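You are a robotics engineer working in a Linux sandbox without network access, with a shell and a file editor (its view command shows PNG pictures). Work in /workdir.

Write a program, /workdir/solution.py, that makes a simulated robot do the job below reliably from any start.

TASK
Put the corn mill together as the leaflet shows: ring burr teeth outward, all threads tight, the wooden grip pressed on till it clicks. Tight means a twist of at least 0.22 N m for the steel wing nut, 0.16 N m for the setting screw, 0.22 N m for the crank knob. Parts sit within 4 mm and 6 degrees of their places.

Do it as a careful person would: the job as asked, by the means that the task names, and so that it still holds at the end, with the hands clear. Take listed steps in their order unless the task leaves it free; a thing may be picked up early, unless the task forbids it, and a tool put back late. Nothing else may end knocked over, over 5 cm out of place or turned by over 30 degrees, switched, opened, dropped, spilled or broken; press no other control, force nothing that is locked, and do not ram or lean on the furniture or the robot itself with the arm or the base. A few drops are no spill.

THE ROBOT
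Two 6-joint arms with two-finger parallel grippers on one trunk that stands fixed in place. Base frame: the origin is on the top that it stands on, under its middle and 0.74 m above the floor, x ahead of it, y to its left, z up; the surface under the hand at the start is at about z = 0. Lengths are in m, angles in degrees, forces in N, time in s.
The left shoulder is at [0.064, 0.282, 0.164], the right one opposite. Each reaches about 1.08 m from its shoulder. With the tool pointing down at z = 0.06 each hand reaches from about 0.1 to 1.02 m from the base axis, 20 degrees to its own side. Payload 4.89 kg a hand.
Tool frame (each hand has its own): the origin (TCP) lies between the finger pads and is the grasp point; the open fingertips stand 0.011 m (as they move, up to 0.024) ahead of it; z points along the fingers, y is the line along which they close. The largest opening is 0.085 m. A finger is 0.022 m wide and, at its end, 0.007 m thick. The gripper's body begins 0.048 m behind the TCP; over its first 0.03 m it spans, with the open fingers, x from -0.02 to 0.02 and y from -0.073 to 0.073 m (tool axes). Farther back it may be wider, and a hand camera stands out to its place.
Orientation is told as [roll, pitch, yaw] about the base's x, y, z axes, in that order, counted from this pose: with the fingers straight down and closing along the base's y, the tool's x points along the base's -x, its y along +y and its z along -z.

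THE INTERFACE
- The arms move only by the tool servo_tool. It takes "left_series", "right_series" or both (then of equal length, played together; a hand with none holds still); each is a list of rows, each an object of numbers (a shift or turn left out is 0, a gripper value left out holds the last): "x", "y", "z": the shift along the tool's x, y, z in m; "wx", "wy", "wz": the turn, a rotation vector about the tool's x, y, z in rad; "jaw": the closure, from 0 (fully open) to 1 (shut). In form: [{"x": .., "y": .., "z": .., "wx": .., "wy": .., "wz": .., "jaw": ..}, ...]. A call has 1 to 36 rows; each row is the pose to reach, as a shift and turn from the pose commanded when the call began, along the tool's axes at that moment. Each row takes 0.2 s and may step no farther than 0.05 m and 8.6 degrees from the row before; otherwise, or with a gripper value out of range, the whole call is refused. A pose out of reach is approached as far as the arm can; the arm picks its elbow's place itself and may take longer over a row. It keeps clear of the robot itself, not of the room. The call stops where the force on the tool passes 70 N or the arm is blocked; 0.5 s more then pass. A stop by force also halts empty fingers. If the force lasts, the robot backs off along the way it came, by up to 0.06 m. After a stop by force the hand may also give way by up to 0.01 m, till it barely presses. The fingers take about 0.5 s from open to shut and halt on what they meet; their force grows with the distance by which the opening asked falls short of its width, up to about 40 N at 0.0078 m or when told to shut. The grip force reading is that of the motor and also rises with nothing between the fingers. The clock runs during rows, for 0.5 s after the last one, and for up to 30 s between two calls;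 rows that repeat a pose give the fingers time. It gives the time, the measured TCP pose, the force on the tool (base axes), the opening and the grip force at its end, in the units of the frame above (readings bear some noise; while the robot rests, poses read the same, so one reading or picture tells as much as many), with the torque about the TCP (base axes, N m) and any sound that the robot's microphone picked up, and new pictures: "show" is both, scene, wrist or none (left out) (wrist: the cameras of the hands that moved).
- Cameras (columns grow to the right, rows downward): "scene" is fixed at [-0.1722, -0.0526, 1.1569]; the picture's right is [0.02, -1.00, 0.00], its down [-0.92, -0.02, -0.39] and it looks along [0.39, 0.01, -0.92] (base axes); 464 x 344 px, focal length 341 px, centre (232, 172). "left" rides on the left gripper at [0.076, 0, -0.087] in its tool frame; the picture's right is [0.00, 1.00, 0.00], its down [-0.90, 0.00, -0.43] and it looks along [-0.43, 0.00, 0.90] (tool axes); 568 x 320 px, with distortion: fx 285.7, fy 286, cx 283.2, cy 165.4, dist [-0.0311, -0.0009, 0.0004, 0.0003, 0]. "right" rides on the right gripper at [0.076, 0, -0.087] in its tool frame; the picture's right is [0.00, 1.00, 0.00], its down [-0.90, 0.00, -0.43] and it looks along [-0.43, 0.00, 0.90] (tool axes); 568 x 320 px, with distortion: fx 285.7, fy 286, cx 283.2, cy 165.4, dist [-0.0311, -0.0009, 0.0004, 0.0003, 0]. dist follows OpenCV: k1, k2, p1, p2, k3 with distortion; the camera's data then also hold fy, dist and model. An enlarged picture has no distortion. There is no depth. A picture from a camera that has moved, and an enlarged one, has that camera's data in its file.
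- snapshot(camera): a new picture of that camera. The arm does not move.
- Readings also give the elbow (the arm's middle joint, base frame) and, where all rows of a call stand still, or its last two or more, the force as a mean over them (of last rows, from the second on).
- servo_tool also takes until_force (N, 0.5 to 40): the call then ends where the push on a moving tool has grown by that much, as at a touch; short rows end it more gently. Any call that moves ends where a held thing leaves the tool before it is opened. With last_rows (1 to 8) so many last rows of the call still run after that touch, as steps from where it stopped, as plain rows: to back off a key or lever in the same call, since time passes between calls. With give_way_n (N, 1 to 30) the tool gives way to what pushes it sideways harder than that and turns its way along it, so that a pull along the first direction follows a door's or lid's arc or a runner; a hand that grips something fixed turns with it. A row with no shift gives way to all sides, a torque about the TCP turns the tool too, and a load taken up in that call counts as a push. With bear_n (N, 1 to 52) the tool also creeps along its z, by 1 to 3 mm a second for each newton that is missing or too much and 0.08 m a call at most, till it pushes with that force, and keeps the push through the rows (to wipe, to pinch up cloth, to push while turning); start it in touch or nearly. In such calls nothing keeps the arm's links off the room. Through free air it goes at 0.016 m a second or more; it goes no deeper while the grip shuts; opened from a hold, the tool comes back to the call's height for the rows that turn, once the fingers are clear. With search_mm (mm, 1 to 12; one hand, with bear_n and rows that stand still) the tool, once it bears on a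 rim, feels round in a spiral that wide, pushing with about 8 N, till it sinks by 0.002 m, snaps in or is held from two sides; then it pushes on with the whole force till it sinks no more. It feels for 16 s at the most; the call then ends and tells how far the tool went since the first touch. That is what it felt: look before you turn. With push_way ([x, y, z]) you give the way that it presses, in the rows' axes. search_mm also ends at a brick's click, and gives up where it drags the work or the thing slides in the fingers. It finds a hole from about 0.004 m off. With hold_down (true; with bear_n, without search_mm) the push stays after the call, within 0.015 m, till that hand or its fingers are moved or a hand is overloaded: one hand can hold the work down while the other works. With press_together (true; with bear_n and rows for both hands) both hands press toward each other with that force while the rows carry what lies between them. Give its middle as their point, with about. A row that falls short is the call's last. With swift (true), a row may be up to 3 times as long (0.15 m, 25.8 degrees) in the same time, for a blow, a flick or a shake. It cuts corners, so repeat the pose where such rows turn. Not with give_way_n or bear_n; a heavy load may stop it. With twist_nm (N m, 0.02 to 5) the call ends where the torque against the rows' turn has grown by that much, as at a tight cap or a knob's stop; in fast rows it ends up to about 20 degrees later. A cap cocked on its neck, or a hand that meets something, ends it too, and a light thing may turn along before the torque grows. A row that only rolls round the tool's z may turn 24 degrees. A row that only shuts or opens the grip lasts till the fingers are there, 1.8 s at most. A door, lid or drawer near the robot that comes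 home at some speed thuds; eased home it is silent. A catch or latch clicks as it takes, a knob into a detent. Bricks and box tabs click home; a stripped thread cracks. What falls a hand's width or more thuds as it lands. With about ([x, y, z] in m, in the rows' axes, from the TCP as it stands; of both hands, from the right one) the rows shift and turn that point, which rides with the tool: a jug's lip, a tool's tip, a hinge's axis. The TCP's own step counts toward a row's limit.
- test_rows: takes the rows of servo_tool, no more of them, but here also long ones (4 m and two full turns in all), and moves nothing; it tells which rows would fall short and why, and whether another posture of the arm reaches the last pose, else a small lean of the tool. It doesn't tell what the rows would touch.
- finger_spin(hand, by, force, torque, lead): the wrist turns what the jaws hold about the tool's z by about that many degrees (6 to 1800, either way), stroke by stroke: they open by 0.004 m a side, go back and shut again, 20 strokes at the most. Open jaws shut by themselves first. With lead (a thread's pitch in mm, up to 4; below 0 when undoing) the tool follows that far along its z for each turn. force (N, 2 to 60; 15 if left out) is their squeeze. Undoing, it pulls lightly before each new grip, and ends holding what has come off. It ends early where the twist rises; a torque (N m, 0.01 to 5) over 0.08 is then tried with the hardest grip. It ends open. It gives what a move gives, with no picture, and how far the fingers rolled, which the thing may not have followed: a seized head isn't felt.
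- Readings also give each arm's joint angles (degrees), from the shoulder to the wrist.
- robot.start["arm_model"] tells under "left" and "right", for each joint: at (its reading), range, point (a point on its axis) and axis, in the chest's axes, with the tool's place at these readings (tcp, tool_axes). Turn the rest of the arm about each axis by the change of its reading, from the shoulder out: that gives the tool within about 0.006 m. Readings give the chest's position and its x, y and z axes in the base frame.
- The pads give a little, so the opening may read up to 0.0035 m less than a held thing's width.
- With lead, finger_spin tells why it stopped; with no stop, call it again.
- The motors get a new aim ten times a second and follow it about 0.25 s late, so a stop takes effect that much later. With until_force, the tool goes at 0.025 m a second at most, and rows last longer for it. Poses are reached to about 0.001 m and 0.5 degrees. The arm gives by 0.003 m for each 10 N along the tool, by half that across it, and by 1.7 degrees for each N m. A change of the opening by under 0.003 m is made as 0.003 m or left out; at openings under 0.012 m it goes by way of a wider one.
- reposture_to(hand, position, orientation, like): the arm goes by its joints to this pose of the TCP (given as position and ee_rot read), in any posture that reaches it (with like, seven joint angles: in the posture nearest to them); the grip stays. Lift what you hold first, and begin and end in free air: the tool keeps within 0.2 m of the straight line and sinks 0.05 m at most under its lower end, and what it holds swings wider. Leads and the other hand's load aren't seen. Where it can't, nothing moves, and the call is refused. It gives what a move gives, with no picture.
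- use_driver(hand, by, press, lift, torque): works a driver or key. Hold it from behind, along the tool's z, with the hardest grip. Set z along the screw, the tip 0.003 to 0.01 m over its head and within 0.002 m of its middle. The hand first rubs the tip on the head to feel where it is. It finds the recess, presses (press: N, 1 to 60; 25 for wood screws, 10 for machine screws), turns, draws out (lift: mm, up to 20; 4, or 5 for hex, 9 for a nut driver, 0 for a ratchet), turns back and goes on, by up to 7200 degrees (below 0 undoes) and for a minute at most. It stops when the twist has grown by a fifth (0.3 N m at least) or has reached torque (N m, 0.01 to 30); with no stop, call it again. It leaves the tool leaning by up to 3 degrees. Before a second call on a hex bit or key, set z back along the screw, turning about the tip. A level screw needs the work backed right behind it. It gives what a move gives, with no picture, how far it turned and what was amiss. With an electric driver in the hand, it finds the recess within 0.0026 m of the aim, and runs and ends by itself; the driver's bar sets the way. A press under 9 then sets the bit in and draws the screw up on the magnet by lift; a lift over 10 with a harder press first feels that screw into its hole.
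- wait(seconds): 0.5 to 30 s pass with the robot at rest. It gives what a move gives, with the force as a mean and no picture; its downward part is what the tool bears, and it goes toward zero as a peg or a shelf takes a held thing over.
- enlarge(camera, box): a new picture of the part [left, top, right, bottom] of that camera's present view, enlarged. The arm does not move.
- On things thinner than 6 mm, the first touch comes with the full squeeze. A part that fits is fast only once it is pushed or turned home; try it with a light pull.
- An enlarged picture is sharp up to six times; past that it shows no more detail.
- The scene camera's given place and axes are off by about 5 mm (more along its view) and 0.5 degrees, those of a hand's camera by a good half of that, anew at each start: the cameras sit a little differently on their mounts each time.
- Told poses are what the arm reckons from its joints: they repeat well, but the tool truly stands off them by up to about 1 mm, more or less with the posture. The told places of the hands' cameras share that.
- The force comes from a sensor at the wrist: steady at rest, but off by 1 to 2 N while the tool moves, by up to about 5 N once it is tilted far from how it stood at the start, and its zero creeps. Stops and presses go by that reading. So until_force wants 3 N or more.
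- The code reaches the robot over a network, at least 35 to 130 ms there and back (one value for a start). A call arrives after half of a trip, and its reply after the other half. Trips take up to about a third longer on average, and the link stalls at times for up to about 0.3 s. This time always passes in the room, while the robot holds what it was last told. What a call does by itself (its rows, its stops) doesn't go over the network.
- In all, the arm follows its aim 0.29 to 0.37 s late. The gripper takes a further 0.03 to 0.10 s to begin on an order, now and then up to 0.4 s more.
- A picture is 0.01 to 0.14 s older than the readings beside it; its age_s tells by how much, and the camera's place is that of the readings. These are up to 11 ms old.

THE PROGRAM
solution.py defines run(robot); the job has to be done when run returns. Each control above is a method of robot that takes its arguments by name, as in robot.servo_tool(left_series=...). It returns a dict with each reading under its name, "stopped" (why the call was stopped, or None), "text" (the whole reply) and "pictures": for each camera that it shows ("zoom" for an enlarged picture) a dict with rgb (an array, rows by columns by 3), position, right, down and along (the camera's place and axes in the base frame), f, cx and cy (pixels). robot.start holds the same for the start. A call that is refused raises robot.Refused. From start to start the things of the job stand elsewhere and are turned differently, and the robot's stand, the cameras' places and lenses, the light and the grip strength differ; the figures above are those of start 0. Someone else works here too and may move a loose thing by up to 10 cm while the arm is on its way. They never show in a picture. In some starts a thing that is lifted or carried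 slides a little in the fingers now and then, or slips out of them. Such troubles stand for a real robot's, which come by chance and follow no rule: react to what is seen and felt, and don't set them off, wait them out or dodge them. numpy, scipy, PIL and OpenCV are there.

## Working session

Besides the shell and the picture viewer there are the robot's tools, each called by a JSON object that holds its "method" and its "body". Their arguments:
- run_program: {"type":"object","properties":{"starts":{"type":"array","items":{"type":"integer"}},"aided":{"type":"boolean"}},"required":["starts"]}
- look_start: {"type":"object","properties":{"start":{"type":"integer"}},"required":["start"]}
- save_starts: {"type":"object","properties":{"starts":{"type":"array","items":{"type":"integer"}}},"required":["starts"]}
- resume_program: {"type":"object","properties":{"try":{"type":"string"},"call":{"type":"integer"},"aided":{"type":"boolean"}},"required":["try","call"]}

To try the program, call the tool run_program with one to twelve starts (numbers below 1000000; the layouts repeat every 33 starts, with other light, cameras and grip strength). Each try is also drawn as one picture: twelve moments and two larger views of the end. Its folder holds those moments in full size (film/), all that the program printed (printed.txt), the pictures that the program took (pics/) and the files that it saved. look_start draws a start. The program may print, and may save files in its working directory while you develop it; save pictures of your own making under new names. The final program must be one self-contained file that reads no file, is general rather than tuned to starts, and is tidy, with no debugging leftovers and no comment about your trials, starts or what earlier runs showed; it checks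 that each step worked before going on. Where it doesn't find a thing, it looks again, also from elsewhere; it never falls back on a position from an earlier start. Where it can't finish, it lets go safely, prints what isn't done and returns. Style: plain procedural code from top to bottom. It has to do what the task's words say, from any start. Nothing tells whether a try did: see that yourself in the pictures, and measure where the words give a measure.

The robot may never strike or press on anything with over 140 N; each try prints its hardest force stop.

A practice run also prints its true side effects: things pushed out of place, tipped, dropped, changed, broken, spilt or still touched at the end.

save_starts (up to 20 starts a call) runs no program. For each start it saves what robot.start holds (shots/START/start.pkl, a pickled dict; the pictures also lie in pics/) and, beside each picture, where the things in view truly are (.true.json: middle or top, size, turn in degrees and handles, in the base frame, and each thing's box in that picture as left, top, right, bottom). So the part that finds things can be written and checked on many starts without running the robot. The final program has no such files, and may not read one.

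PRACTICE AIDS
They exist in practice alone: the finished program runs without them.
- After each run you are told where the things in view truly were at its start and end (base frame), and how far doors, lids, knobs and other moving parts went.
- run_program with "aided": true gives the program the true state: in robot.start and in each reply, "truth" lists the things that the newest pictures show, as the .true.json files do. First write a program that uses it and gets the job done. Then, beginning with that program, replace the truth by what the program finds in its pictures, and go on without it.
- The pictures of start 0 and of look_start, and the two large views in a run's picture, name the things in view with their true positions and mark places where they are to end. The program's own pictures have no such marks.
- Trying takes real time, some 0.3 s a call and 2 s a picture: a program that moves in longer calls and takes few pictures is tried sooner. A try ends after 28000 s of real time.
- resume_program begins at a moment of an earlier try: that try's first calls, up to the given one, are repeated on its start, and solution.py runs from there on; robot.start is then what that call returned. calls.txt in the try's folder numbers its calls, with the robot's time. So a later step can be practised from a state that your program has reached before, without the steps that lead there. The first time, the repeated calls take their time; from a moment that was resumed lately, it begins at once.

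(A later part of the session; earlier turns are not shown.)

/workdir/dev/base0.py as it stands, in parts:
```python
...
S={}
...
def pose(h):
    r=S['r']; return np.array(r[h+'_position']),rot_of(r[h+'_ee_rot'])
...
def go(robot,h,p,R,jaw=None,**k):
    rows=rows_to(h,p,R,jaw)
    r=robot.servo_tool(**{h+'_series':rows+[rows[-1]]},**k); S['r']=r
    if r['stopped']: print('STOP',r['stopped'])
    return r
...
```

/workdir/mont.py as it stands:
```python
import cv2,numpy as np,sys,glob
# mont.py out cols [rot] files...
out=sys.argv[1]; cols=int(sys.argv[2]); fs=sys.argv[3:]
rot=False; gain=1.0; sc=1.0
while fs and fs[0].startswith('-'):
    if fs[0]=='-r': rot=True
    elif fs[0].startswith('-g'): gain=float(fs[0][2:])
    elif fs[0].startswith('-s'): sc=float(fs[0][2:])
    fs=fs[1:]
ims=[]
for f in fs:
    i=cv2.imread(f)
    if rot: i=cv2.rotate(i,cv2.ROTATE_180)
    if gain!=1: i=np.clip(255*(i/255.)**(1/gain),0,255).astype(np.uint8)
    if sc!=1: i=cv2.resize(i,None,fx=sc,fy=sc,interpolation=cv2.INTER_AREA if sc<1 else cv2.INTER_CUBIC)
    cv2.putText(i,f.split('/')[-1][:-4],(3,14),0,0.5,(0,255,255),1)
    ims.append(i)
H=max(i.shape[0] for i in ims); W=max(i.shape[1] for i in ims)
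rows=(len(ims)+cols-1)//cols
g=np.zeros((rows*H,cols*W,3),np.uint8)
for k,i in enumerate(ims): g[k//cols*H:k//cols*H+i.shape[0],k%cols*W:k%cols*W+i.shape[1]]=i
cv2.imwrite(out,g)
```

View /workdir/m0.png

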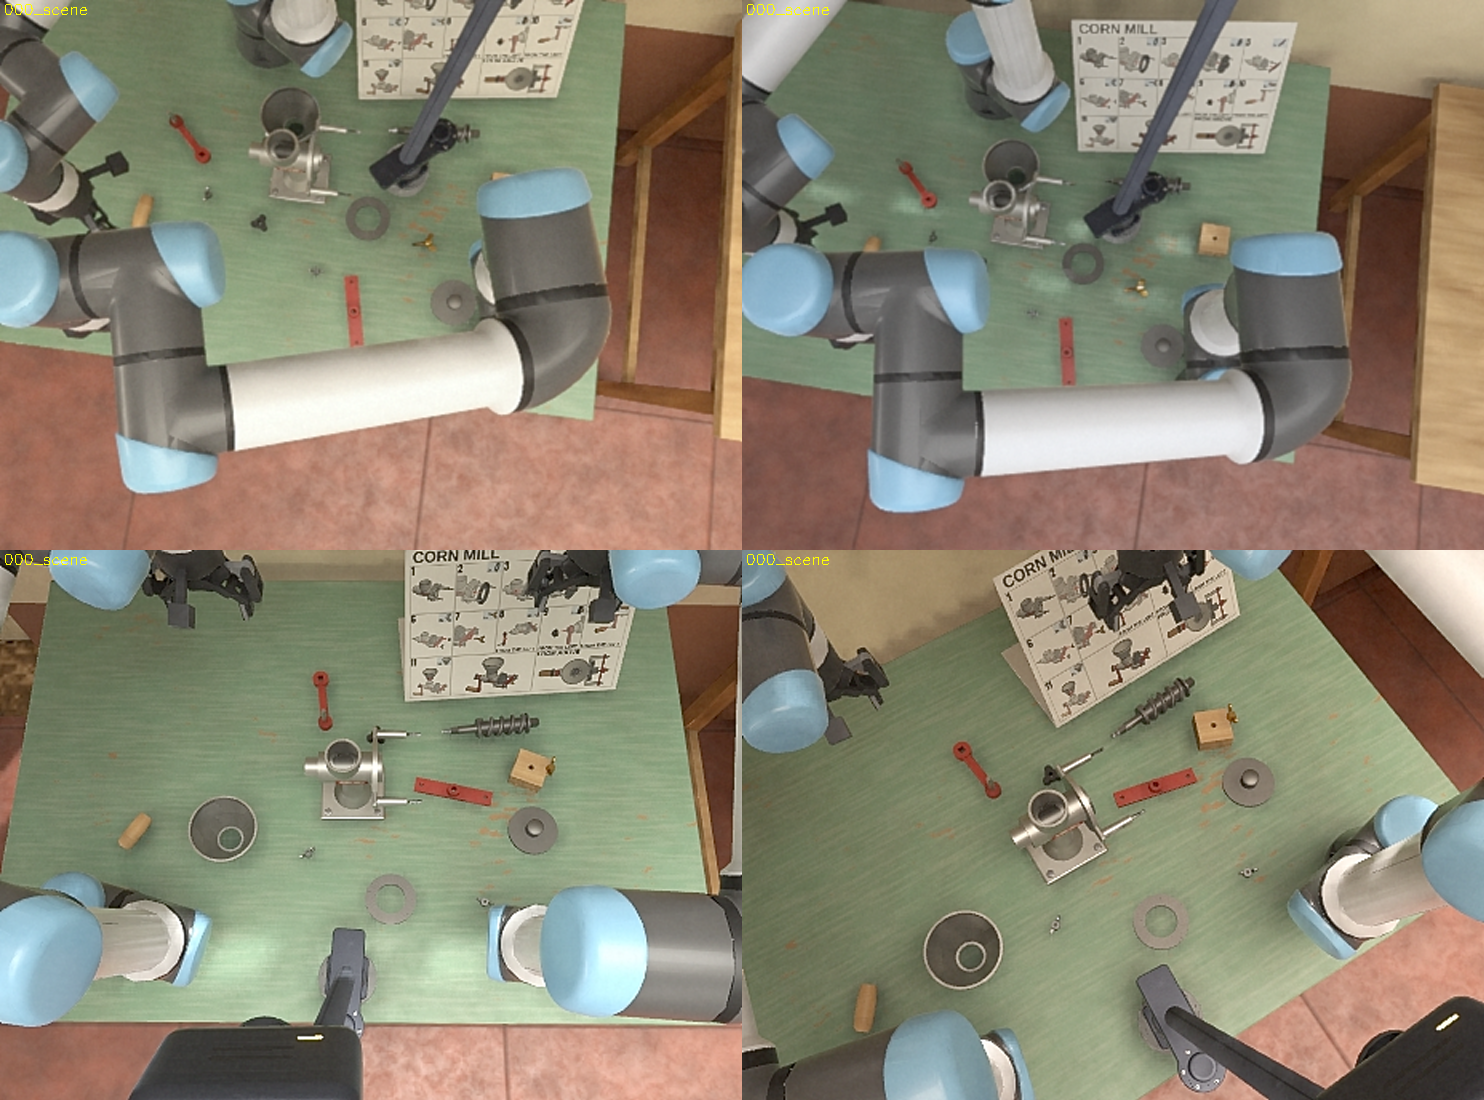

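```bash
cd /workdir
cat > dev/kin.py <<'E'
import numpy as np
from scipy.spatial.transform import Rotation as Rot
R0=np.diag([-1.,1.,-1.])
def rot_of(e): return Rot.from_euler('xyz',e,degrees=True).as_matrix()@R0
def eul_of(R): return Rot.from_matrix(R@R0).as_euler('xyz',degrees=True)
def fk_model(am,q,chest=np.array([0,0,0.164])):
    R=np.eye(3); t=np.zeros(3)
    for at,p,a,qq in zip(am['at'],am['point'],am['axis'],q):
        a=np.array(a,float)
        if not a.any(): continue
        Ri=Rot.from_rotvec(a/np.linalg.norm(a)*np.radians(qq-at)).as_matrix(); p=np.array(p)
        t=t+R@(p-Ri@p); R=R@Ri
    return R@np.array(am['tcp'])+t+chest, R@np.array(am['tool_axes']).T
L1,L2,D4,D5,D6=0.425,0.3922,0.1333,0.0997,0.242
def chain(h,q):
    s=1 if h=='right' else -1
    q0,q1,_,q3,q4,q5,q6=np.radians(q)
    e=np.array([np.cos(q0),s*np.sin(q0),0]); n=np.array([-np.sin(q0),s*np.cos(q0),0]); z=np.array([0,0,1.])
    d=lambda a: e*np.sin(a)+z*np.cos(a)
    b=np.array([0.06,-0.42*s,0.164])
    el=b+L1*d(q1); w1=el+L2*d(q1+q3); a=q1+q3-q4+np.pi/2
    w2=w1+D4*n; w3=w2+D5*d(a)
    tz=np.cos(q5)*n+np.sin(q5)*d(a+np.pi/2)
    x0=-d(a); y0=np.cross(tz,x0)
    tx=np.cos(s*q6)*x0+np.sin(s*q6)*y0
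    R=np.column_stack([tx,np.cross(tz,tx),tz])
    return w3+D6*tz,R,(b,el,w1,w2,w3,n)
if __name__=='__main__':
    import pickle
    np.set_printoptions(precision=4,suppress=True)
    for s in (0,3,8):
      d=pickle.load(open(f'shots/{s}/start.pkl','rb'))
      for h in ('left','right'):
        am=d['arm_model'][h]
        for k in range(3):
            q=np.array(am['at'])+np.random.uniform(-60,60,7)*(k>0); q[2]=0
            p,R=fk_model(am,q); p2,R2,_=chain(h,q)
            print(h,p-p2,np.degrees(Rot.from_matrix(R.T@R2).as_rotvec()))
E
python3 dev/kin.py
```

```text
left [ 0.0001 -0.0007 -0.0001] [-0.0015 -0.0052 -0.0045]
left [ 0.0007 -0.0004  0.0001] [ 0.0012 -0.0086  0.0004]
left [ 0.0005 -0.0006 -0.    ] [ 0.0034 -0.0076  0.0016]
right [-0.0002  0.0007 -0.0001] [ 0.0013 -0.0032  0.0056]
right [ 0.      0.0007 -0.0003] [0.0026 0.001  0.007 ]
right [-0.0007  0.0001 -0.0003] [-0.0023 -0.0026  0.0009]
left [ 0.0002 -0.0007 -0.0001] [-0.0015 -0.0065  0.0014]
left [-0.0005 -0.0006  0.0002] [-0.003  -0.0026  0.0043]
left [ 0.0002 -0.0006 -0.0003] [-0.0065 -0.003  -0.0011]
right [-0.0003  0.0006  0.0001] [-0.0001  0.0088 -0.0042]
right [-0.0005  0.0004 -0.0001] [-0.005   0.0045  0.002 ]
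right [-0.0007 -0.0002  0.0002] [ 0.0013  0.0089 -0.006 ]
left [-0.0004 -0.0005 -0.    ] [-0.0023 -0.0003  0.0043]
left [-0.0001 -0.0007 -0.0003] [-0.0052  0.0049  0.003 ]
left [-0.0002 -0.0006  0.    ] [ 0.0005 -0.004   0.0009]
right [ 0.0005  0.0006 -0.0001] [ 0.0085 -0.0033  0.0015]
right [0.0004 0.0007 0.0002] [ 0.0083  0.0049 -0.0051]
right [-0.0001  0.0008 -0.0001] [ 0.0068 -0.0008 -0.0051]
```

```bash
cd /workdir; sed -i 's/0.1333/0.134/' dev/kin.py; python3 - <<'E'
s=open('dev/kin.py').read()
s=s[:s.index("if __name__")]
s+='''
def wrap(a): return (a+180)%360-180
def ik(h,p,R):
    s=1 if h=='right' else -1
    b=np.array([0.06,-0.42*s,0.164]); w3=np.array(p)-D6*R[:,2]; v=w3-b
    r=np.hypot(v[0],v[1]); out=[]
    if r<D4: return out
    q0=np.arctan2(s*v[1],v[0])-np.arcsin(D4/r)
    e=np.array([np.cos(q0),s*np.sin(q0),0]); n=np.array([-np.sin(q0),s*np.cos(q0),0]); tz=R[:,2]
    for sg in (1,-1):
        q5=sg*np.arccos(np.clip(tz@n,-1,1))
        a=np.arctan2(sg*tz@e,sg*tz[2])-np.pi/2
        d=e*np.sin(a)+np.array([0,0,np.cos(a)])
        u=v-D5*d; x,z=u@e,u[2]; c=(x*x+z*z-L1*L1-L2*L2)/(2*L1*L2)
        if abs(c)>1: continue
        q3=np.arccos(c); q1=np.arctan2(x,z)-np.arctan2(L2*np.sin(q3),L1+L2*c)
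        q4=q1+q3-a+np.pi/2
        q6=s*np.arctan2(R[:,0]@np.cross(tz,-d),R[:,0]@-d)
        q=np.degrees([q0,q1,0,q3,q4,q5,q6]); q[4]=(q[4]+76)%360-76
        out.append(q)
    return out
'''
open('dev/kin.py','w').write(s)
E
(cat dev/base0.py dev/kin.py; cat <<'E'
def rep(tag,h):
    r=S['r']; print(tag,r['time_s'],r[h+'_position'],r[h+'_ee_rot'],r[h+'_joint angles'],r[h+'_force'],r['stopped'])
def horiz(yaw,pitch=0,roll=0):
    z=np.array([np.cos(np.radians(yaw)),np.sin(np.radians(yaw)),0]); x=np.array([0,0,1.])
    return np.column_stack([x,np.cross(z,x),z])@Rot.from_euler('yz',[pitch,roll],degrees=True).as_matrix()
def err(h,p,R):
    p1,R1=pose(h); print('    err',np.round((p1-p)*1000,1),np.round(np.degrees(Rot.from_matrix(R1@R.T).as_rotvec()),2))
def run(robot):
    S['r']=robot.start; h='right'
    go(robot,'left',[0.35,0.45,0.4],rot_of([0,0,0]))
    R=horiz(90); p=np.array([0.35,-0.2,0.32])
    print(ik(h,p,R))
    q=[q for q in ik(h,p,R) if q[4]<90][0]
    S['r']=robot.reposture_to(hand=h,position=list(map(float,p)),orientation=list(map(float,eul_of(R))),like=list(map(float,q))); rep('repost',h); err(h,p,R)
    print(S['r']['text'])
    for y in (-0.12,-0.08,-0.06,-0.05,-0.04,-0.03,-0.02,0.0,0.03):
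        p=np.array([0.35,y,0.32]); go(robot,h,p,R); rep(y,h); err(h,p,R)
    p=np.array([0.35,-0.043,0.32]); go(robot,h,p,R); rep('sing',h); err(h,p,R)
    for pitch in (0.5,2,-2,0):
        R2=horiz(90,pitch); go(robot,h,p,R2); rep(('pitch',pitch),h); err(h,p,R2)
    for dz in (0.003,-0.003,0):
        go(robot,h,p+[dz,0,dz],R); rep(('dz',dz),h); err(h,p+[dz,0,dz],R)
    S['r']=robot.finger_spin(hand=h,by=400,lead=1.0); rep('spin',h); print(S['r']['text'])
    p=np.array([0.35,-0.2,0.32]); go(robot,h,p,R); rep('back',h); err(h,p,R)
    p=np.array([0.35,0.03,0.32]); go(robot,h,p,R); rep('thru',h); err(h,p,R)
    robot.snapshot(camera='scene')
E
) > solution.py
```

```text
(no output)
```

{"method": "run_program", "body": {"starts": [0], "aided": true}}

```text
start 0: the program ran to its end; ended at 32 s after 23 calls; force stops 0; side effects: none; picture: runs/006_start0/film.png
truly, at the start (base frame, m): ring burr middle [0.256, -0.049, 0.005], turned 62.0 degrees; mill auger middle [0.503, -0.059, 0.02], turned -3.0 degrees; hub burr middle [0.09, -0.17, 0.015], turned 20.0 degrees; mill yoke middle [0.395, -0.14, 0.01], turned 33.0 degrees; corn mill crank middle [0.211, 0.255, 0.03], turned 57.0 degrees; corn hopper middle [0.529, 0.355, 0.045], turned 99.0 degrees; setting screw middle [0.376, -0.384, 0.009], turned -38.0 degrees; crank knob middle [0.445, 0.133, 0.01], turned -18.0 degrees; leaflet middle [0.689, -0.144, 0.133], turned -86.0 degrees
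truly, at the end (base frame, m): ring burr middle [0.256, -0.049, 0.005], turned 62.0 degrees; mill auger middle [0.503, -0.059, 0.02], turned -3.0 degrees; hub burr middle [0.09, -0.17, 0.015], turned 20.0 degrees; mill yoke middle [0.395, -0.14, 0.01], turned 33.0 degrees; corn mill crank middle [0.211, 0.255, 0.03], turned 57.0 degrees; corn hopper middle [0.529, 0.355, 0.045], turned 99.0 degrees; setting screw middle [0.376, -0.384, 0.009], turned -38.0 degrees; crank knob middle [0.445, 0.133, 0.01], turned -18.0 degrees; crank grip middle [0.305, 0.485, 0.015], turned 172.0 degrees; leaflet middle [0.689, -0.144, 0.133], turned -86.0 degrees; screw block middle [0.373, -0.296, 0.018], turned -89.0 degrees
1]
('pitch', 0.5) 17.4 [0.3502, -0.0428, 0.3201] [89.7, 89.7, -0.2] [0.2, -8.6, 0.0, 123.4, 24.2, -0.1, -0.9] [-0.9, -2.7, 0.1] None
    err [0.2 0.2 0.1] [-0.5 -0.3  0.1]
('pitch', 2) 18.5 [0.3502, -0.0428, 0.3201] [89.7, 89.7, -0.2] [0.2, -8.6, 0.0, 123.4, 24.2, -0.1, -0.9] [-1.0, -2.6, 0.1] None
    err [0.2 0.2 0.1] [-2.   -0.3   0.09]
('pitch', -2) 20.9 [0.3501, -0.043, 0.32] [-88.4, 89.8, -178.1] [0.2, -9.3, 0.0, 123.9, 27.0, 0.1, 2.6] [-0.3, -2.3, 0.0] None
    err [0.1 0.  0. ] [1.99 0.21 0.3 ]
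('pitch', 0) 22.0 [0.3501, -0.043, 0.32] [-88.4, 89.8, -178.1] [0.2, -9.3, 0.0, 124.0, 27.0, 0.1, 2.6] [-0.2, -2.0, -0.1] None
    err [0.1 0.  0. ] [-0.01  0.2   0.3 ]
('dz', 0.003) 23.1 [0.3529, -0.0429, 0.3227] [-94.6, 89.8, 175.3] [0.2, -9.4, 0.0, 123.6, 26.8, -0.3, 2.8] [-1.3, -2.6, 0.2] None
    err [-0.1  0.1 -0.3] [ 0.02  0.2  -0.1 ]
('dz', -0.003) 24.2 [0.3469, -0.043, 0.3171] [90.0, 89.8, 0.1] [0.2, -9.6, 0.0, 124.7, 27.3, 0.0, 2.0] [-0.3, -1.9, 0.4] None
    err [-0.1  0.   0.1] [ 0.  -0.2  0.1]
('dz', 0) 25.2 [0.3504, -0.0431, 0.32] [90.0, 89.8, 0.2] [0.2, -9.4, 0.0, 124.0, 27.2, 0.0, 2.4] [-0.7, -2.6, -0.7] None
    err [ 0.4 -0.1  0. ] [ 0.  -0.2  0.2]
spin 28.0 [0.3504, -0.043, 0.3199] [90.1, 89.8, 0.3] [0.2, -9.4, 0.0, 124.0, 27.2, 0.0, 2.4] [-0.6, -2.6, -0.6] the jaws are shut, and hold nothing
time_s: 28.0
left_position: [0.35, 0.4501, 0.3996]
left_ee_rot: [0.0, -0.1, -0.1]
left_force: [0.4, -0.3, 0.3]
left_mean force: [0.49, -0.23, 0.31]
left_moment: [0.04, 0.06, 0.0]
left_grip_width: 0.0851
left_finger_force: 0.1
left_joint angles: [-33.4, -30.7, 0.0, 104.1, 73.4, 89.9, -33.5]
left_elbow: [-0.117, 0.2951, 0.5291]
right_position: [0.3504, -0.043, 0.3199]
right_ee_rot: [90.1, 89.8, 0.3]
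right_force: [-0.6, -2.6, -0.6]
right_mean force: [-0.69, -2.46, -0.54]
right_moment: [0.12, -0.04, 0.02]
right_grip_width: 0.0
right_finger_force: 32.1
right_joint angles: [0.2, -9.4, 0.0, 124.0, 27.2, 0.0, 2.4]
right_elbow: [-0.01, -0.413, 0.5828]
chest position: [0.0001, 0.0001, 0.1642]
chest axes: [[1.0, 0.0, 0.0], [0.0, 1.0, 0.0], [0.0, 0.0, 1.0]]
fingers rolled: 0.0
strokes: 0
stopped: the jaws are shut, and hold nothing
back 29.7 [0.3492, -0.2001, 0.3202] [-71.5, 89.8, -161.6] [-31.9, -14.0, 0.0, 127.4, 23.6, 31.8, 0.3] [-0.8, -1.9, -0.2] None
    err [-0.8 -0.1  0.2] [-0.06  0.19 -0.1 ]
thru 31.8 [0.3503, 0.0303, 0.3201] [-70.2, 89.8, -160.2] [13.6, -3.0, 0.0, 118.4, 25.0, -13.6, -0.1] [-0.1, -3.1, 0.3] None
    err [0.3 0.3 0.1] [-0.07  0.19  0.  ]
```

```bash
cd /workdir; d=$(ls -d runs/* | tail -1); grep -v '^left_\|^chest' $d/printed.txt | cut -c1-220
```

```text
[array([-3.17734622e+01, -1.37829127e+01,  0.00000000e+00,  1.27390150e+02,
        2.36072369e+01,  3.17734622e+01, -5.96516190e-15]), array([-31.7734622 ,  13.17450899,   0.        , 142.54744119,
       245.72195018, -31.7734622 , 180.        ])]
repost 4.3 [0.3497, -0.2002, 0.3201] [32.5, 89.9, -57.5] [-31.8, -14.0, 0.0, 127.3, 23.6, 31.8, 0.1] [-1.0, -2.1, 0.8] None
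    err [-0.3 -0.2  0.1] [-0.08 -0.05 -0.  ]
time_s: 4.3
right_position: [0.3497, -0.2002, 0.3201]
right_ee_rot: [32.5, 89.9, -57.5]
right_force: [-1.0, -2.1, 0.8]
right_moment: [-0.06, -0.03, -0.03]
right_grip_width: 0.0851
right_finger_force: 0.0
right_joint angles: [-31.8, -14.0, 0.0, 127.3, 23.6, 31.8, 0.1]
right_elbow: [-0.0242, -0.36, 0.5761]
-0.12 5.6 [0.3502, -0.1198, 0.3201] [63.4, 89.9, -26.5] [-15.6, -12.9, 0.0, 126.7, 24.0, 15.6, 0.1] [0.1, -3.4, -0.1] None
    err [0.2 0.2 0.1] [-0.04 -0.09  0.1 ]
-0.08 6.7 [0.35, -0.0799, 0.32] [61.0, 89.9, -29.0] [-7.3, -11.3, 0.0, 125.5, 24.7, 7.3, 0.4] [0.0, -2.7, 0.6] None
    err [0.  0.1 0. ] [-0.05 -0.09  0.  ]
-0.06 7.8 [0.3498, -0.0602, 0.3199] [-78.6, 89.6, -168.5] [-3.2, -10.4, 0.0, 124.7, 25.7, 3.3, 1.6] [-0.4, -3.0, 0.3] None
    err [-0.2 -0.2 -0.1] [-0.08  0.39  0.1 ]
-0.05 8.8 [0.3507, -0.05, 0.3203] [121.8, 89.8, 31.7] [-1.2, -7.9, 0.0, 122.9, 19.8, 1.1, -5.3] [-0.7, -3.6, 0.1] None
    err [0.7 0.  0.3] [ 0.11 -0.17 -0.1 ]
-0.04 9.9 [0.3494, -0.0398, 0.3201] [73.7, 89.8, -16.4] [0.8, -7.7, 0.0, 122.6, 20.7, -0.9, -4.4] [-0.2, -2.7, -0.1] None
    err [-0.6  0.2  0.1] [-0.06 -0.19 -0.1 ]
-0.03 11.0 [0.3493, -0.0297, 0.3203] [67.9, 89.8, -22.1] [2.8, -7.7, 0.0, 122.6, 23.3, -2.8, -1.7] [-0.7, -2.8, 0.1] None
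    err [-0.7  0.3  0.3] [-0.08 -0.19 -0.  ]
-0.02 12.1 [0.35, -0.0204, 0.3199] [69.5, 89.8, -20.5] [4.6, -7.1, 0.0, 122.0, 24.0, -4.6, -1.1] [-0.3, -3.3, -0.1] None
    err [ 0.  -0.4 -0.1] [-0.07 -0.19  0.  ]
0.0 13.2 [0.3499, 0.0005, 0.3202] [-74.2, 89.7, -164.2] [8.4, -5.6, 0.0, 120.7, 24.6, -8.5, -0.3] [-0.3, -2.9, -0.1] None
    err [-0.1  0.5  0.2] [-0.08  0.29  0.  ]
0.03 14.2 [0.3499, 0.0299, 0.3199] [67.4, 89.8, -22.6] [13.6, -3.1, 0.0, 118.5, 25.1, -13.6, -0.5] [-0.6, -3.4, -0.3] None
    err [-0.1 -0.1 -0.1] [-0.08 -0.18 -0.  ]
sing 15.5 [0.3505, -0.0428, 0.3199] [-88.9, 89.8, -178.8] [0.2, -8.3, 0.0, 123.2, 23.2, -0.2, -1.4] [-0.5, -2.1, 0.2] None
    err [ 0.5  0.2 -0.1] [-0.   0.2  0.1]
('pitch', 0.5) 17.4 [0.3502, -0.0428, 0.3201] [89.7, 89.7, -0.2] [0.2, -8.6, 0.0, 123.4, 24.2, -0.1, -0.9] [-0.9, -2.7, 0.1] None
    err [0.2 0.2 0.1] [-0.5 -0.3  0.1]
('pitch', 2) 18.5 [0.3502, -0.0428, 0.3201] [89.7, 89.7, -0.2] [0.2, -8.6, 0.0, 123.4, 24.2, -0.1, -0.9] [-1.0, -2.6, 0.1] None
    err [0.2 0.2 0.1] [-2.   -0.3   0.09]
('pitch', -2) 20.9 [0.3501, -0.043, 0.32] [-88.4, 89.8, -178.1] [0.2, -9.3, 0.0, 123.9, 27.0, 0.1, 2.6] [-0.3, -2.3, 0.0] None
    err [0.1 0.  0. ] [1.99 0.21 0.3 ]
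('pitch', 0) 22.0 [0.3501, -0.043, 0.32] [-88.4, 89.8, -178.1] [0.2, -9.3, 0.0, 124.0, 27.0, 0.1, 2.6] [-0.2, -2.0, -0.1] None
    err [0.1 0.  0. ] [-0.01  0.2   0.3 ]
('dz', 0.003) 23.1 [0.3529, -0.0429, 0.3227] [-94.6, 89.8, 175.3] [0.2, -9.4, 0.0, 123.6, 26.8, -0.3, 2.8] [-1.3, -2.6, 0.2] None
    err [-0.1  0.1 -0.3] [ 0.02  0.2  -0.1 ]
('dz', -0.003) 24.2 [0.3469, -0.043, 0.3171] [90.0, 89.8, 0.1] [0.2, -9.6, 0.0, 124.7, 27.3, 0.0, 2.0] [-0.3, -1.9, 0.4] None
    err [-0.1  0.   0.1] [ 0.  -0.2  0.1]
('dz', 0) 25.2 [0.3504, -0.0431, 0.32] [90.0, 89.8, 0.2] [0.2, -9.4, 0.0, 124.0, 27.2, 0.0, 2.4] [-0.7, -2.6, -0.7] None
    err [ 0.4 -0.1  0. ] [ 0.  -0.2  0.2]
spin 28.0 [0.3504, -0.043, 0.3199] [90.1, 89.8, 0.3] [0.2, -9.4, 0.0, 124.0, 27.2, 0.0, 2.4] [-0.6, -2.6, -0.6] the jaws are shut, and hold nothing
time_s: 28.0
right_position: [0.3504, -0.043, 0.3199]
right_ee_rot: [90.1, 89.8, 0.3]
right_force: [-0.6, -2.6, -0.6]
right_mean force: [-0.69, -2.46, -0.54]
right_moment: [0.12, -0.04, 0.02]
right_grip_width: 0.0
right_finger_force: 32.1
right_joint angles: [0.2, -9.4, 0.0, 124.0, 27.2, 0.0, 2.4]
right_elbow: [-0.01, -0.413, 0.5828]
fingers rolled: 0.0
strokes: 0
stopped: the jaws are shut, and hold nothing
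back 29.7 [0.3492, -0.2001, 0.3202] [-71.5, 89.8, -161.6] [-31.9, -14.0, 0.0, 127.4, 23.6, 31.8, 0.3] [-0.8, -1.9, -0.2] None
    err [-0.8 -0.1  0.2] [-0.06  0.19 -0.1 ]
thru 31.8 [0.3503, 0.0303, 0.3201] [-70.2, 89.8, -160.2] [13.6, -3.0, 0.0, 118.4, 25.0, -13.6, -0.1] [-0.1, -3.1, 0.3] None
    err [0.3 0.3 0.1] [-0.07  0.19  0.  ]
```

```bash
cd /workdir
cat > dev/ex.py <<'E'
import sys; sys.path.insert(0,'/workdir/dev')
import numpy as np, cv2, pickle, warnings
warnings.filterwarnings('ignore')
from kin import *
np.set_printoptions(precision=4,suppress=True,linewidth=200)
S={'r':{}, 'aim':{}, 'views':[]}
def note(r):
    S['r'].update(r); return r
def init(robot):
    S['robot']=robot; note(robot.start)
    for h in ('left','right'): S['aim'][h]=pose(h)
def pose(h):
    r=S['r']; return np.array(r[h+'_position']),rot_of(r[h+'_ee_rot'])
def joints(h): return np.array(S['r'][h+'_joint angles'])
def play(h,poses,jaw=None,**k):
    r=None
    while poses:
        part,poses=poses[:36],poses[36:]
        p0,Ra=S['aim'][h]; rows=[]
        for p,R in part:
            row=dict(zip(['x','y','z','wx','wy','wz'],map(float,np.r_[Ra.T@(p-p0),Rot.from_matrix(Ra.T@R).as_rotvec()])))
            if jaw is not None: row['jaw']=jaw
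            rows.append(row)
        r=note(S['robot'].servo_tool(**{h+'_series':rows},**k))
        if r['stopped']:
            print('STOP',r['stopped']); S['aim'][h]=pose(h); break
        S['aim'][h]=part[-1]
    return r
def line(h,p,R=None,step=0.04,ang=7.5,**k):
    p0,Ra=S['aim'][h]; p=np.array(p,float); R=Ra if R is None else R
    w=Rot.from_matrix(Ra.T@R).as_rotvec()
    n=int(max(1,np.ceil(np.linalg.norm(p-p0)/step),np.ceil(np.degrees(np.linalg.norm(w))/ang)))
    return play(h,[(p0+(p-p0)*i/n,Ra@Rot.from_rotvec(w*i/n).as_matrix()) for i in range(1,n+1)],**k)
def best_q(h,p,R):
    qs=[q for q in ik(h,p,R) if -66<q[4]<273 and abs(q[6])<173 and 2<q[3]<160]
    return min(qs,key=lambda q:abs(q[1]+q[3]-q[4]-45))
def swing(h,p,R):
    p=np.array(p,float); q0=joints(h); q1=best_q(h,p,R)
    ts=np.linspace(0,1,200); P=[chain(h,q0+(q1-q0)*t)[:2] for t in ts]
    out=[]; last=S['aim'][h]
    for a in P:
        if np.linalg.norm(a[0]-last[0])>0.035 or np.degrees(Rot.from_matrix(last[1].T@a[1]).magnitude())>6.5: out.append(a); last=a
    for i in range(0,len(out),20): play(h,out[i:i+20])
    line(h,p,R)
def hop(h,p,R,z=0.33):
    p0,Ra=S['aim'][h]; p=np.array(p,float)
    if p0[2]<z: line(h,[p0[0],p0[1],z])
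    swing(h,[p[0],p[1],max(z,p[2])],R)
    if p[2]<z: line(h,p)
    e=pose(h); print('hop',h,np.round((e[0]-p)*1000,1),np.round(np.degrees(Rot.from_matrix(e[1]@R.T).as_rotvec()),2),joints(h))
CAM=np.array([0.076,0,-0.087]); CR=np.array([[0,1,0],[-0.902,0,-0.431],[-0.431,0,0.902]]).T
def zoom(h,P,half,tag):
    p,R=pose(h); d=(R@CR).T@(np.array(P)-p-R@CAM)
    x=283+285.7*d[0]/d[2]; y=165+285.7*d[1]/d[2]; hh=285.7*half/d[2]; w=hh*568/320
    x=np.clip(x,w,568-w); y=np.clip(y,hh,320-hh)
    r=S['robot'].enlarge(camera=h,box=[int(max(0,x-w)),int(max(0,y-hh)),int(min(568,x+w)),int(min(320,y+hh))])
    v=dict(r['pictures']['zoom']); v.update(hand=h,tag=tag,tool=pose(h),truth=r.get('truth')); S['views'].append(v); return v
def view(h,P,e,dist,tag,halves=(0.06,),z=0.33):
    R=rot_of(e); cam=np.array(P)-R@np.array([-0.30,0,0.954])*dist
    hop(h,cam-R@CAM,R,z)
    for hf in halves: zoom(h,P,hf,tag)
def horiz(yaw,pitch=0,roll=0):
    z=np.array([np.cos(np.radians(yaw)),np.sin(np.radians(yaw)),0]); x=np.array([0,0,1.])
    return np.column_stack([x,np.cross(z,x),z])@Rot.from_euler('yz',[pitch,roll],degrees=True).as_matrix()
def dump(name): pickle.dump(S['views'],open('/workdir/data/'+name+'.pkl','wb'))
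E
mkdir -p data; cat > solution.py <<'E'
import sys; sys.path.insert(0,'/workdir/dev')
from ex import *
def run(robot):
    init(robot)
    M=np.array([0.335,0.06,0.13])
    hop('left',[0.3,0.5,0.4],rot_of([0,0,0]))
    h='right'
    for yaw in (0,90,-90):
        view(h,M,[0,17.5,yaw],0.32,'mill',(0.1,))
    zoom(h,M+[0,-0.05,0],0.07,'mill')
    view(h,M,[0,-20,30],0.32,'mill',(0.11,))
    view(h,M,[0,-25,90],0.32,'mill',(0.11,))
    view(h,M,[0,-15,130],0.32,'mill',(0.11,))
    hop(h,[0.335,-0.13,0.16],horiz(90)); zoom(h,M+[0,-0.05,0],0.08,'mill')
    line(h,[0.335,-0.13,0.10]); zoom(h,M+[0,-0.05,0],0.08,'mill')
    for n,P,hf in (('auger',[0.503,-0.059,0.02],0.06),('yoke',[0.395,-0.14,0.01],0.06),('ring',[0.256,-0.049,0.005],0.055),('screw',[0.376,-0.384,0.009],0.03),('block',[0.373,-0.296,0.018],0.045),('nut',[0.232,0.05,0.009],0.025)):
        view(h,P,[0,17.5,0],0.22 if n not in('nut',) else 0.3,n,(hf,),z=0.2)
        if n in ('auger','yoke','block'): view(h,P,[0,-30,0],0.22,n,(hf,),z=0.25)
        if n in ('ring','nut'): view(h,P,[0,-30,90],0.25,n,(hf,),z=0.25)
        if n=='screw': view(h,P,[0,50,0],0.22,n,(hf,),z=0.2)
    P=[0.09,-0.17,0.015]
    view(h,P,[0,17.5,180],0.25,'hub',(0.055,),z=0.25)
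    view(h,P,[0,-25,170],0.25,'hub',(0.055,),z=0.25)
    hop(h,[0.3,-0.5,0.4],rot_of([0,0,0]))
    h='left'
    for yaw in (0,-90,90):
        view(h,M,[0,17.5,yaw],0.32,'mill',(0.1,))
    view(h,M,[0,-30,-20],0.32,'mill',(0.11,))
    view(h,M,[0,-25,-90],0.32,'mill',(0.11,))
    hop(h,[0.335,0.24,0.15],horiz(-90)); zoom(h,M+[0,0.05,0],0.08,'mill')
    for n,P,hf in (('crank',[0.211,0.255,0.02],0.06),('hopper',[0.529,0.355,0.045],0.085),('grip',[0.305,0.485,0.015],0.04),('knob',[0.445,0.133,0.01],0.025)):
        view(h,P,[0,17.5,0 if n!='knob' else -90],0.22 if n not in('hopper','knob') else 0.3,n,(hf,),z=0.25)
        if n=='crank': view(h,P,[0,-30,-120],0.22,n,(hf,),z=0.25); view(h,P,[0,55,-33],0.22,n,(hf,),z=0.25)
        if n=='hopper': view(h,P,[0,-40,0],0.28,n,(hf,),z=0.25)
        if n=='grip': view(h,P,[0,60,90],0.22,n,(hf,),z=0.2); view(h,P,[0,60,-90],0.22,n,(hf,),z=0.2)
        if n=='knob': view(h,P,[0,-35,-90],0.25,n,(hf,),z=0.25)
    dump('geo0')
E
```

```text
(no output)
```

{"method": "run_program", "body": {"starts": [0], "aided": true}}

```text
start 0: the program crashed; ended at 189 s after 143 calls; force stops 0; side effects: none; picture: runs/007_start0/film.png
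truly, at the start (base frame, m): ring burr middle [0.256, -0.049, 0.005], turned 62.0 degrees; mill auger middle [0.503, -0.059, 0.02], turned -3.0 degrees; hub burr middle [0.09, -0.17, 0.015], turned 20.0 degrees; mill yoke middle [0.395, -0.14, 0.01], turned 33.0 degrees; corn mill crank middle [0.211, 0.255, 0.03], turned 57.0 degrees; corn hopper middle [0.529, 0.355, 0.045], turned 99.0 degrees; setting screw middle [0.376, -0.384, 0.009], turned -38.0 degrees; crank knob middle [0.445, 0.133, 0.01], turned -18.0 degrees; leaflet middle [0.689, -0.144, 0.133], turned -86.0 degrees
truly, at the end (base frame, m): ring burr middle [0.256, -0.049, 0.005], turned 62.0 degrees; mill auger middle [0.503, -0.059, 0.02], turned -3.0 degrees; hub burr middle [0.09, -0.17, 0.015], turned 20.0 degrees; mill yoke middle [0.395, -0.14, 0.01], turned 33.0 degrees; corn mill crank middle [0.211, 0.255, 0.03], turned 57.0 degrees; corn hopper middle [0.529, 0.355, 0.045], turned 99.0 degrees; steel wing nut middle [0.178, 0.132, 0.009], turned 166.0 degrees; setting screw middle [0.376, -0.384, 0.009], turned -38.0 degrees; crank knob middle [0.445, 0.133, 0.01], turned -18.0 degrees; crank grip middle [0.305, 0.485, 0.015], turned 172.0 degrees
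15] [ -5.  -51.4   0.  158.3 136.6  87.3  -4.3]
hop right [-0.   0.  24.9] [ 0.1  -0.1  -0.13] [44.2  8.2  0.  97.2 92.7 77.9 42.9]
hop right [-0.5 -0.7 25. ] [0.1  0.17 0.  ] [ 33.3 -16.6   0.  141.9 142.7  65.2 -52.8]
hop right [-0.1 -1.  25.2] [0.  0.2 0. ] [  79.1  -36.3    0.   140.6  107.7  107.  -101.4]
hop right [-0.2 -0.6 24.9] [ 0.11  0.08 -0.04] [  21.6  -29.8    0.   134.4   82.8   77.1 -150.9]
hop right [ 0.3 -0.5 24.9] [ 0.3 -0.1  0.1] [-50.7 -35.1   0.  101.7  66.4  89.8 -50.8]
hop left [-0.3  0.6 -0.2] [-0.1  -0.3   0.03] [27.8  3.6  0.  84.4 72.8 82.  26.8]
hop left [0.  0.2 0. ] [ 0.1  -0.19  0.14] [ 46.2   6.3   0.   82.2  75.6 102.2 -42.2]
hop left [-0.6 -0.1 -0.2] [ 0.   0.  -0.1] [ 19.7 -20.9   0.  110.4  95.5  73.6 110.4]
hop left [ 0.   0.3 -0.4] [-0.07 -0.19 -0.  ] [ 52.5 -33.7   0.  130.1 122.5 105.6  28.8]
hop left [-0.1  0.1 -0.6] [-0.2  -0.18  0.08] [  2.6 -29.9   0.  119.5  91.   64.8 -87.1]
hop left [-0.1  0.3 -0.7] [-0.29  0.07 -0.  ] [-41.1   6.8   0.  142.7  59.1  41.2  -0.3]
hop left [-0.4 -0.4 -0.1] [-0.   0.1  0.1] [  6.5 -23.    0.  137.1  96.6  88.    6.3]
hop left [-0.2  0.3 97.3] [-0.26 -0.05  0.  ] [ -31.1  -42.     0.   131.5   62.5   75.8 -154.6]
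Traceback (most recent call last):
  File "solution.py", line 33, in run
    if n=='crank': view(h,P,[0,-30,-120],0.22,n,(hf,),z=0.25); view(h,P,[0,55,-33],0.22,n,(hf,),z=0.25)
                                                               ~~~~^^^^^^^^^^^^^^^^^^^^^^^^^^^^^^^^^^^^
  File "/workdir/dev/ex.py", line 60, in view
    hop(h,cam-R@CAM,R,z)
    ~~~^^^^^^^^^^^^^^^^^
  File "/workdir/dev/ex.py", line 48, in hop
    swing(h,[p[0],p[1],max(z,p[2])],R)
    ~~~~~^^^^^^^^^^^^^^^^^^^^^^^^^^^^^
  File "/workdir/dev/ex.py", line 43, in swing
    for i in range(0,len(out),20): play(h,out[i:i+20])
                                   ~~~~^^^^^^^^^^^^^^^
  File "/workdir/dev/ex.py", line 24, in play
    r=note(S['robot'].servo_tool(**{h+'_series':rows},**k))
           ~~~~~~~~~~~~~~~~~~~~~^^^^^^^^^^^^^^^^^^^^^^^^^^
Refused: row 1 steps farther than a row can; nothing moved
```

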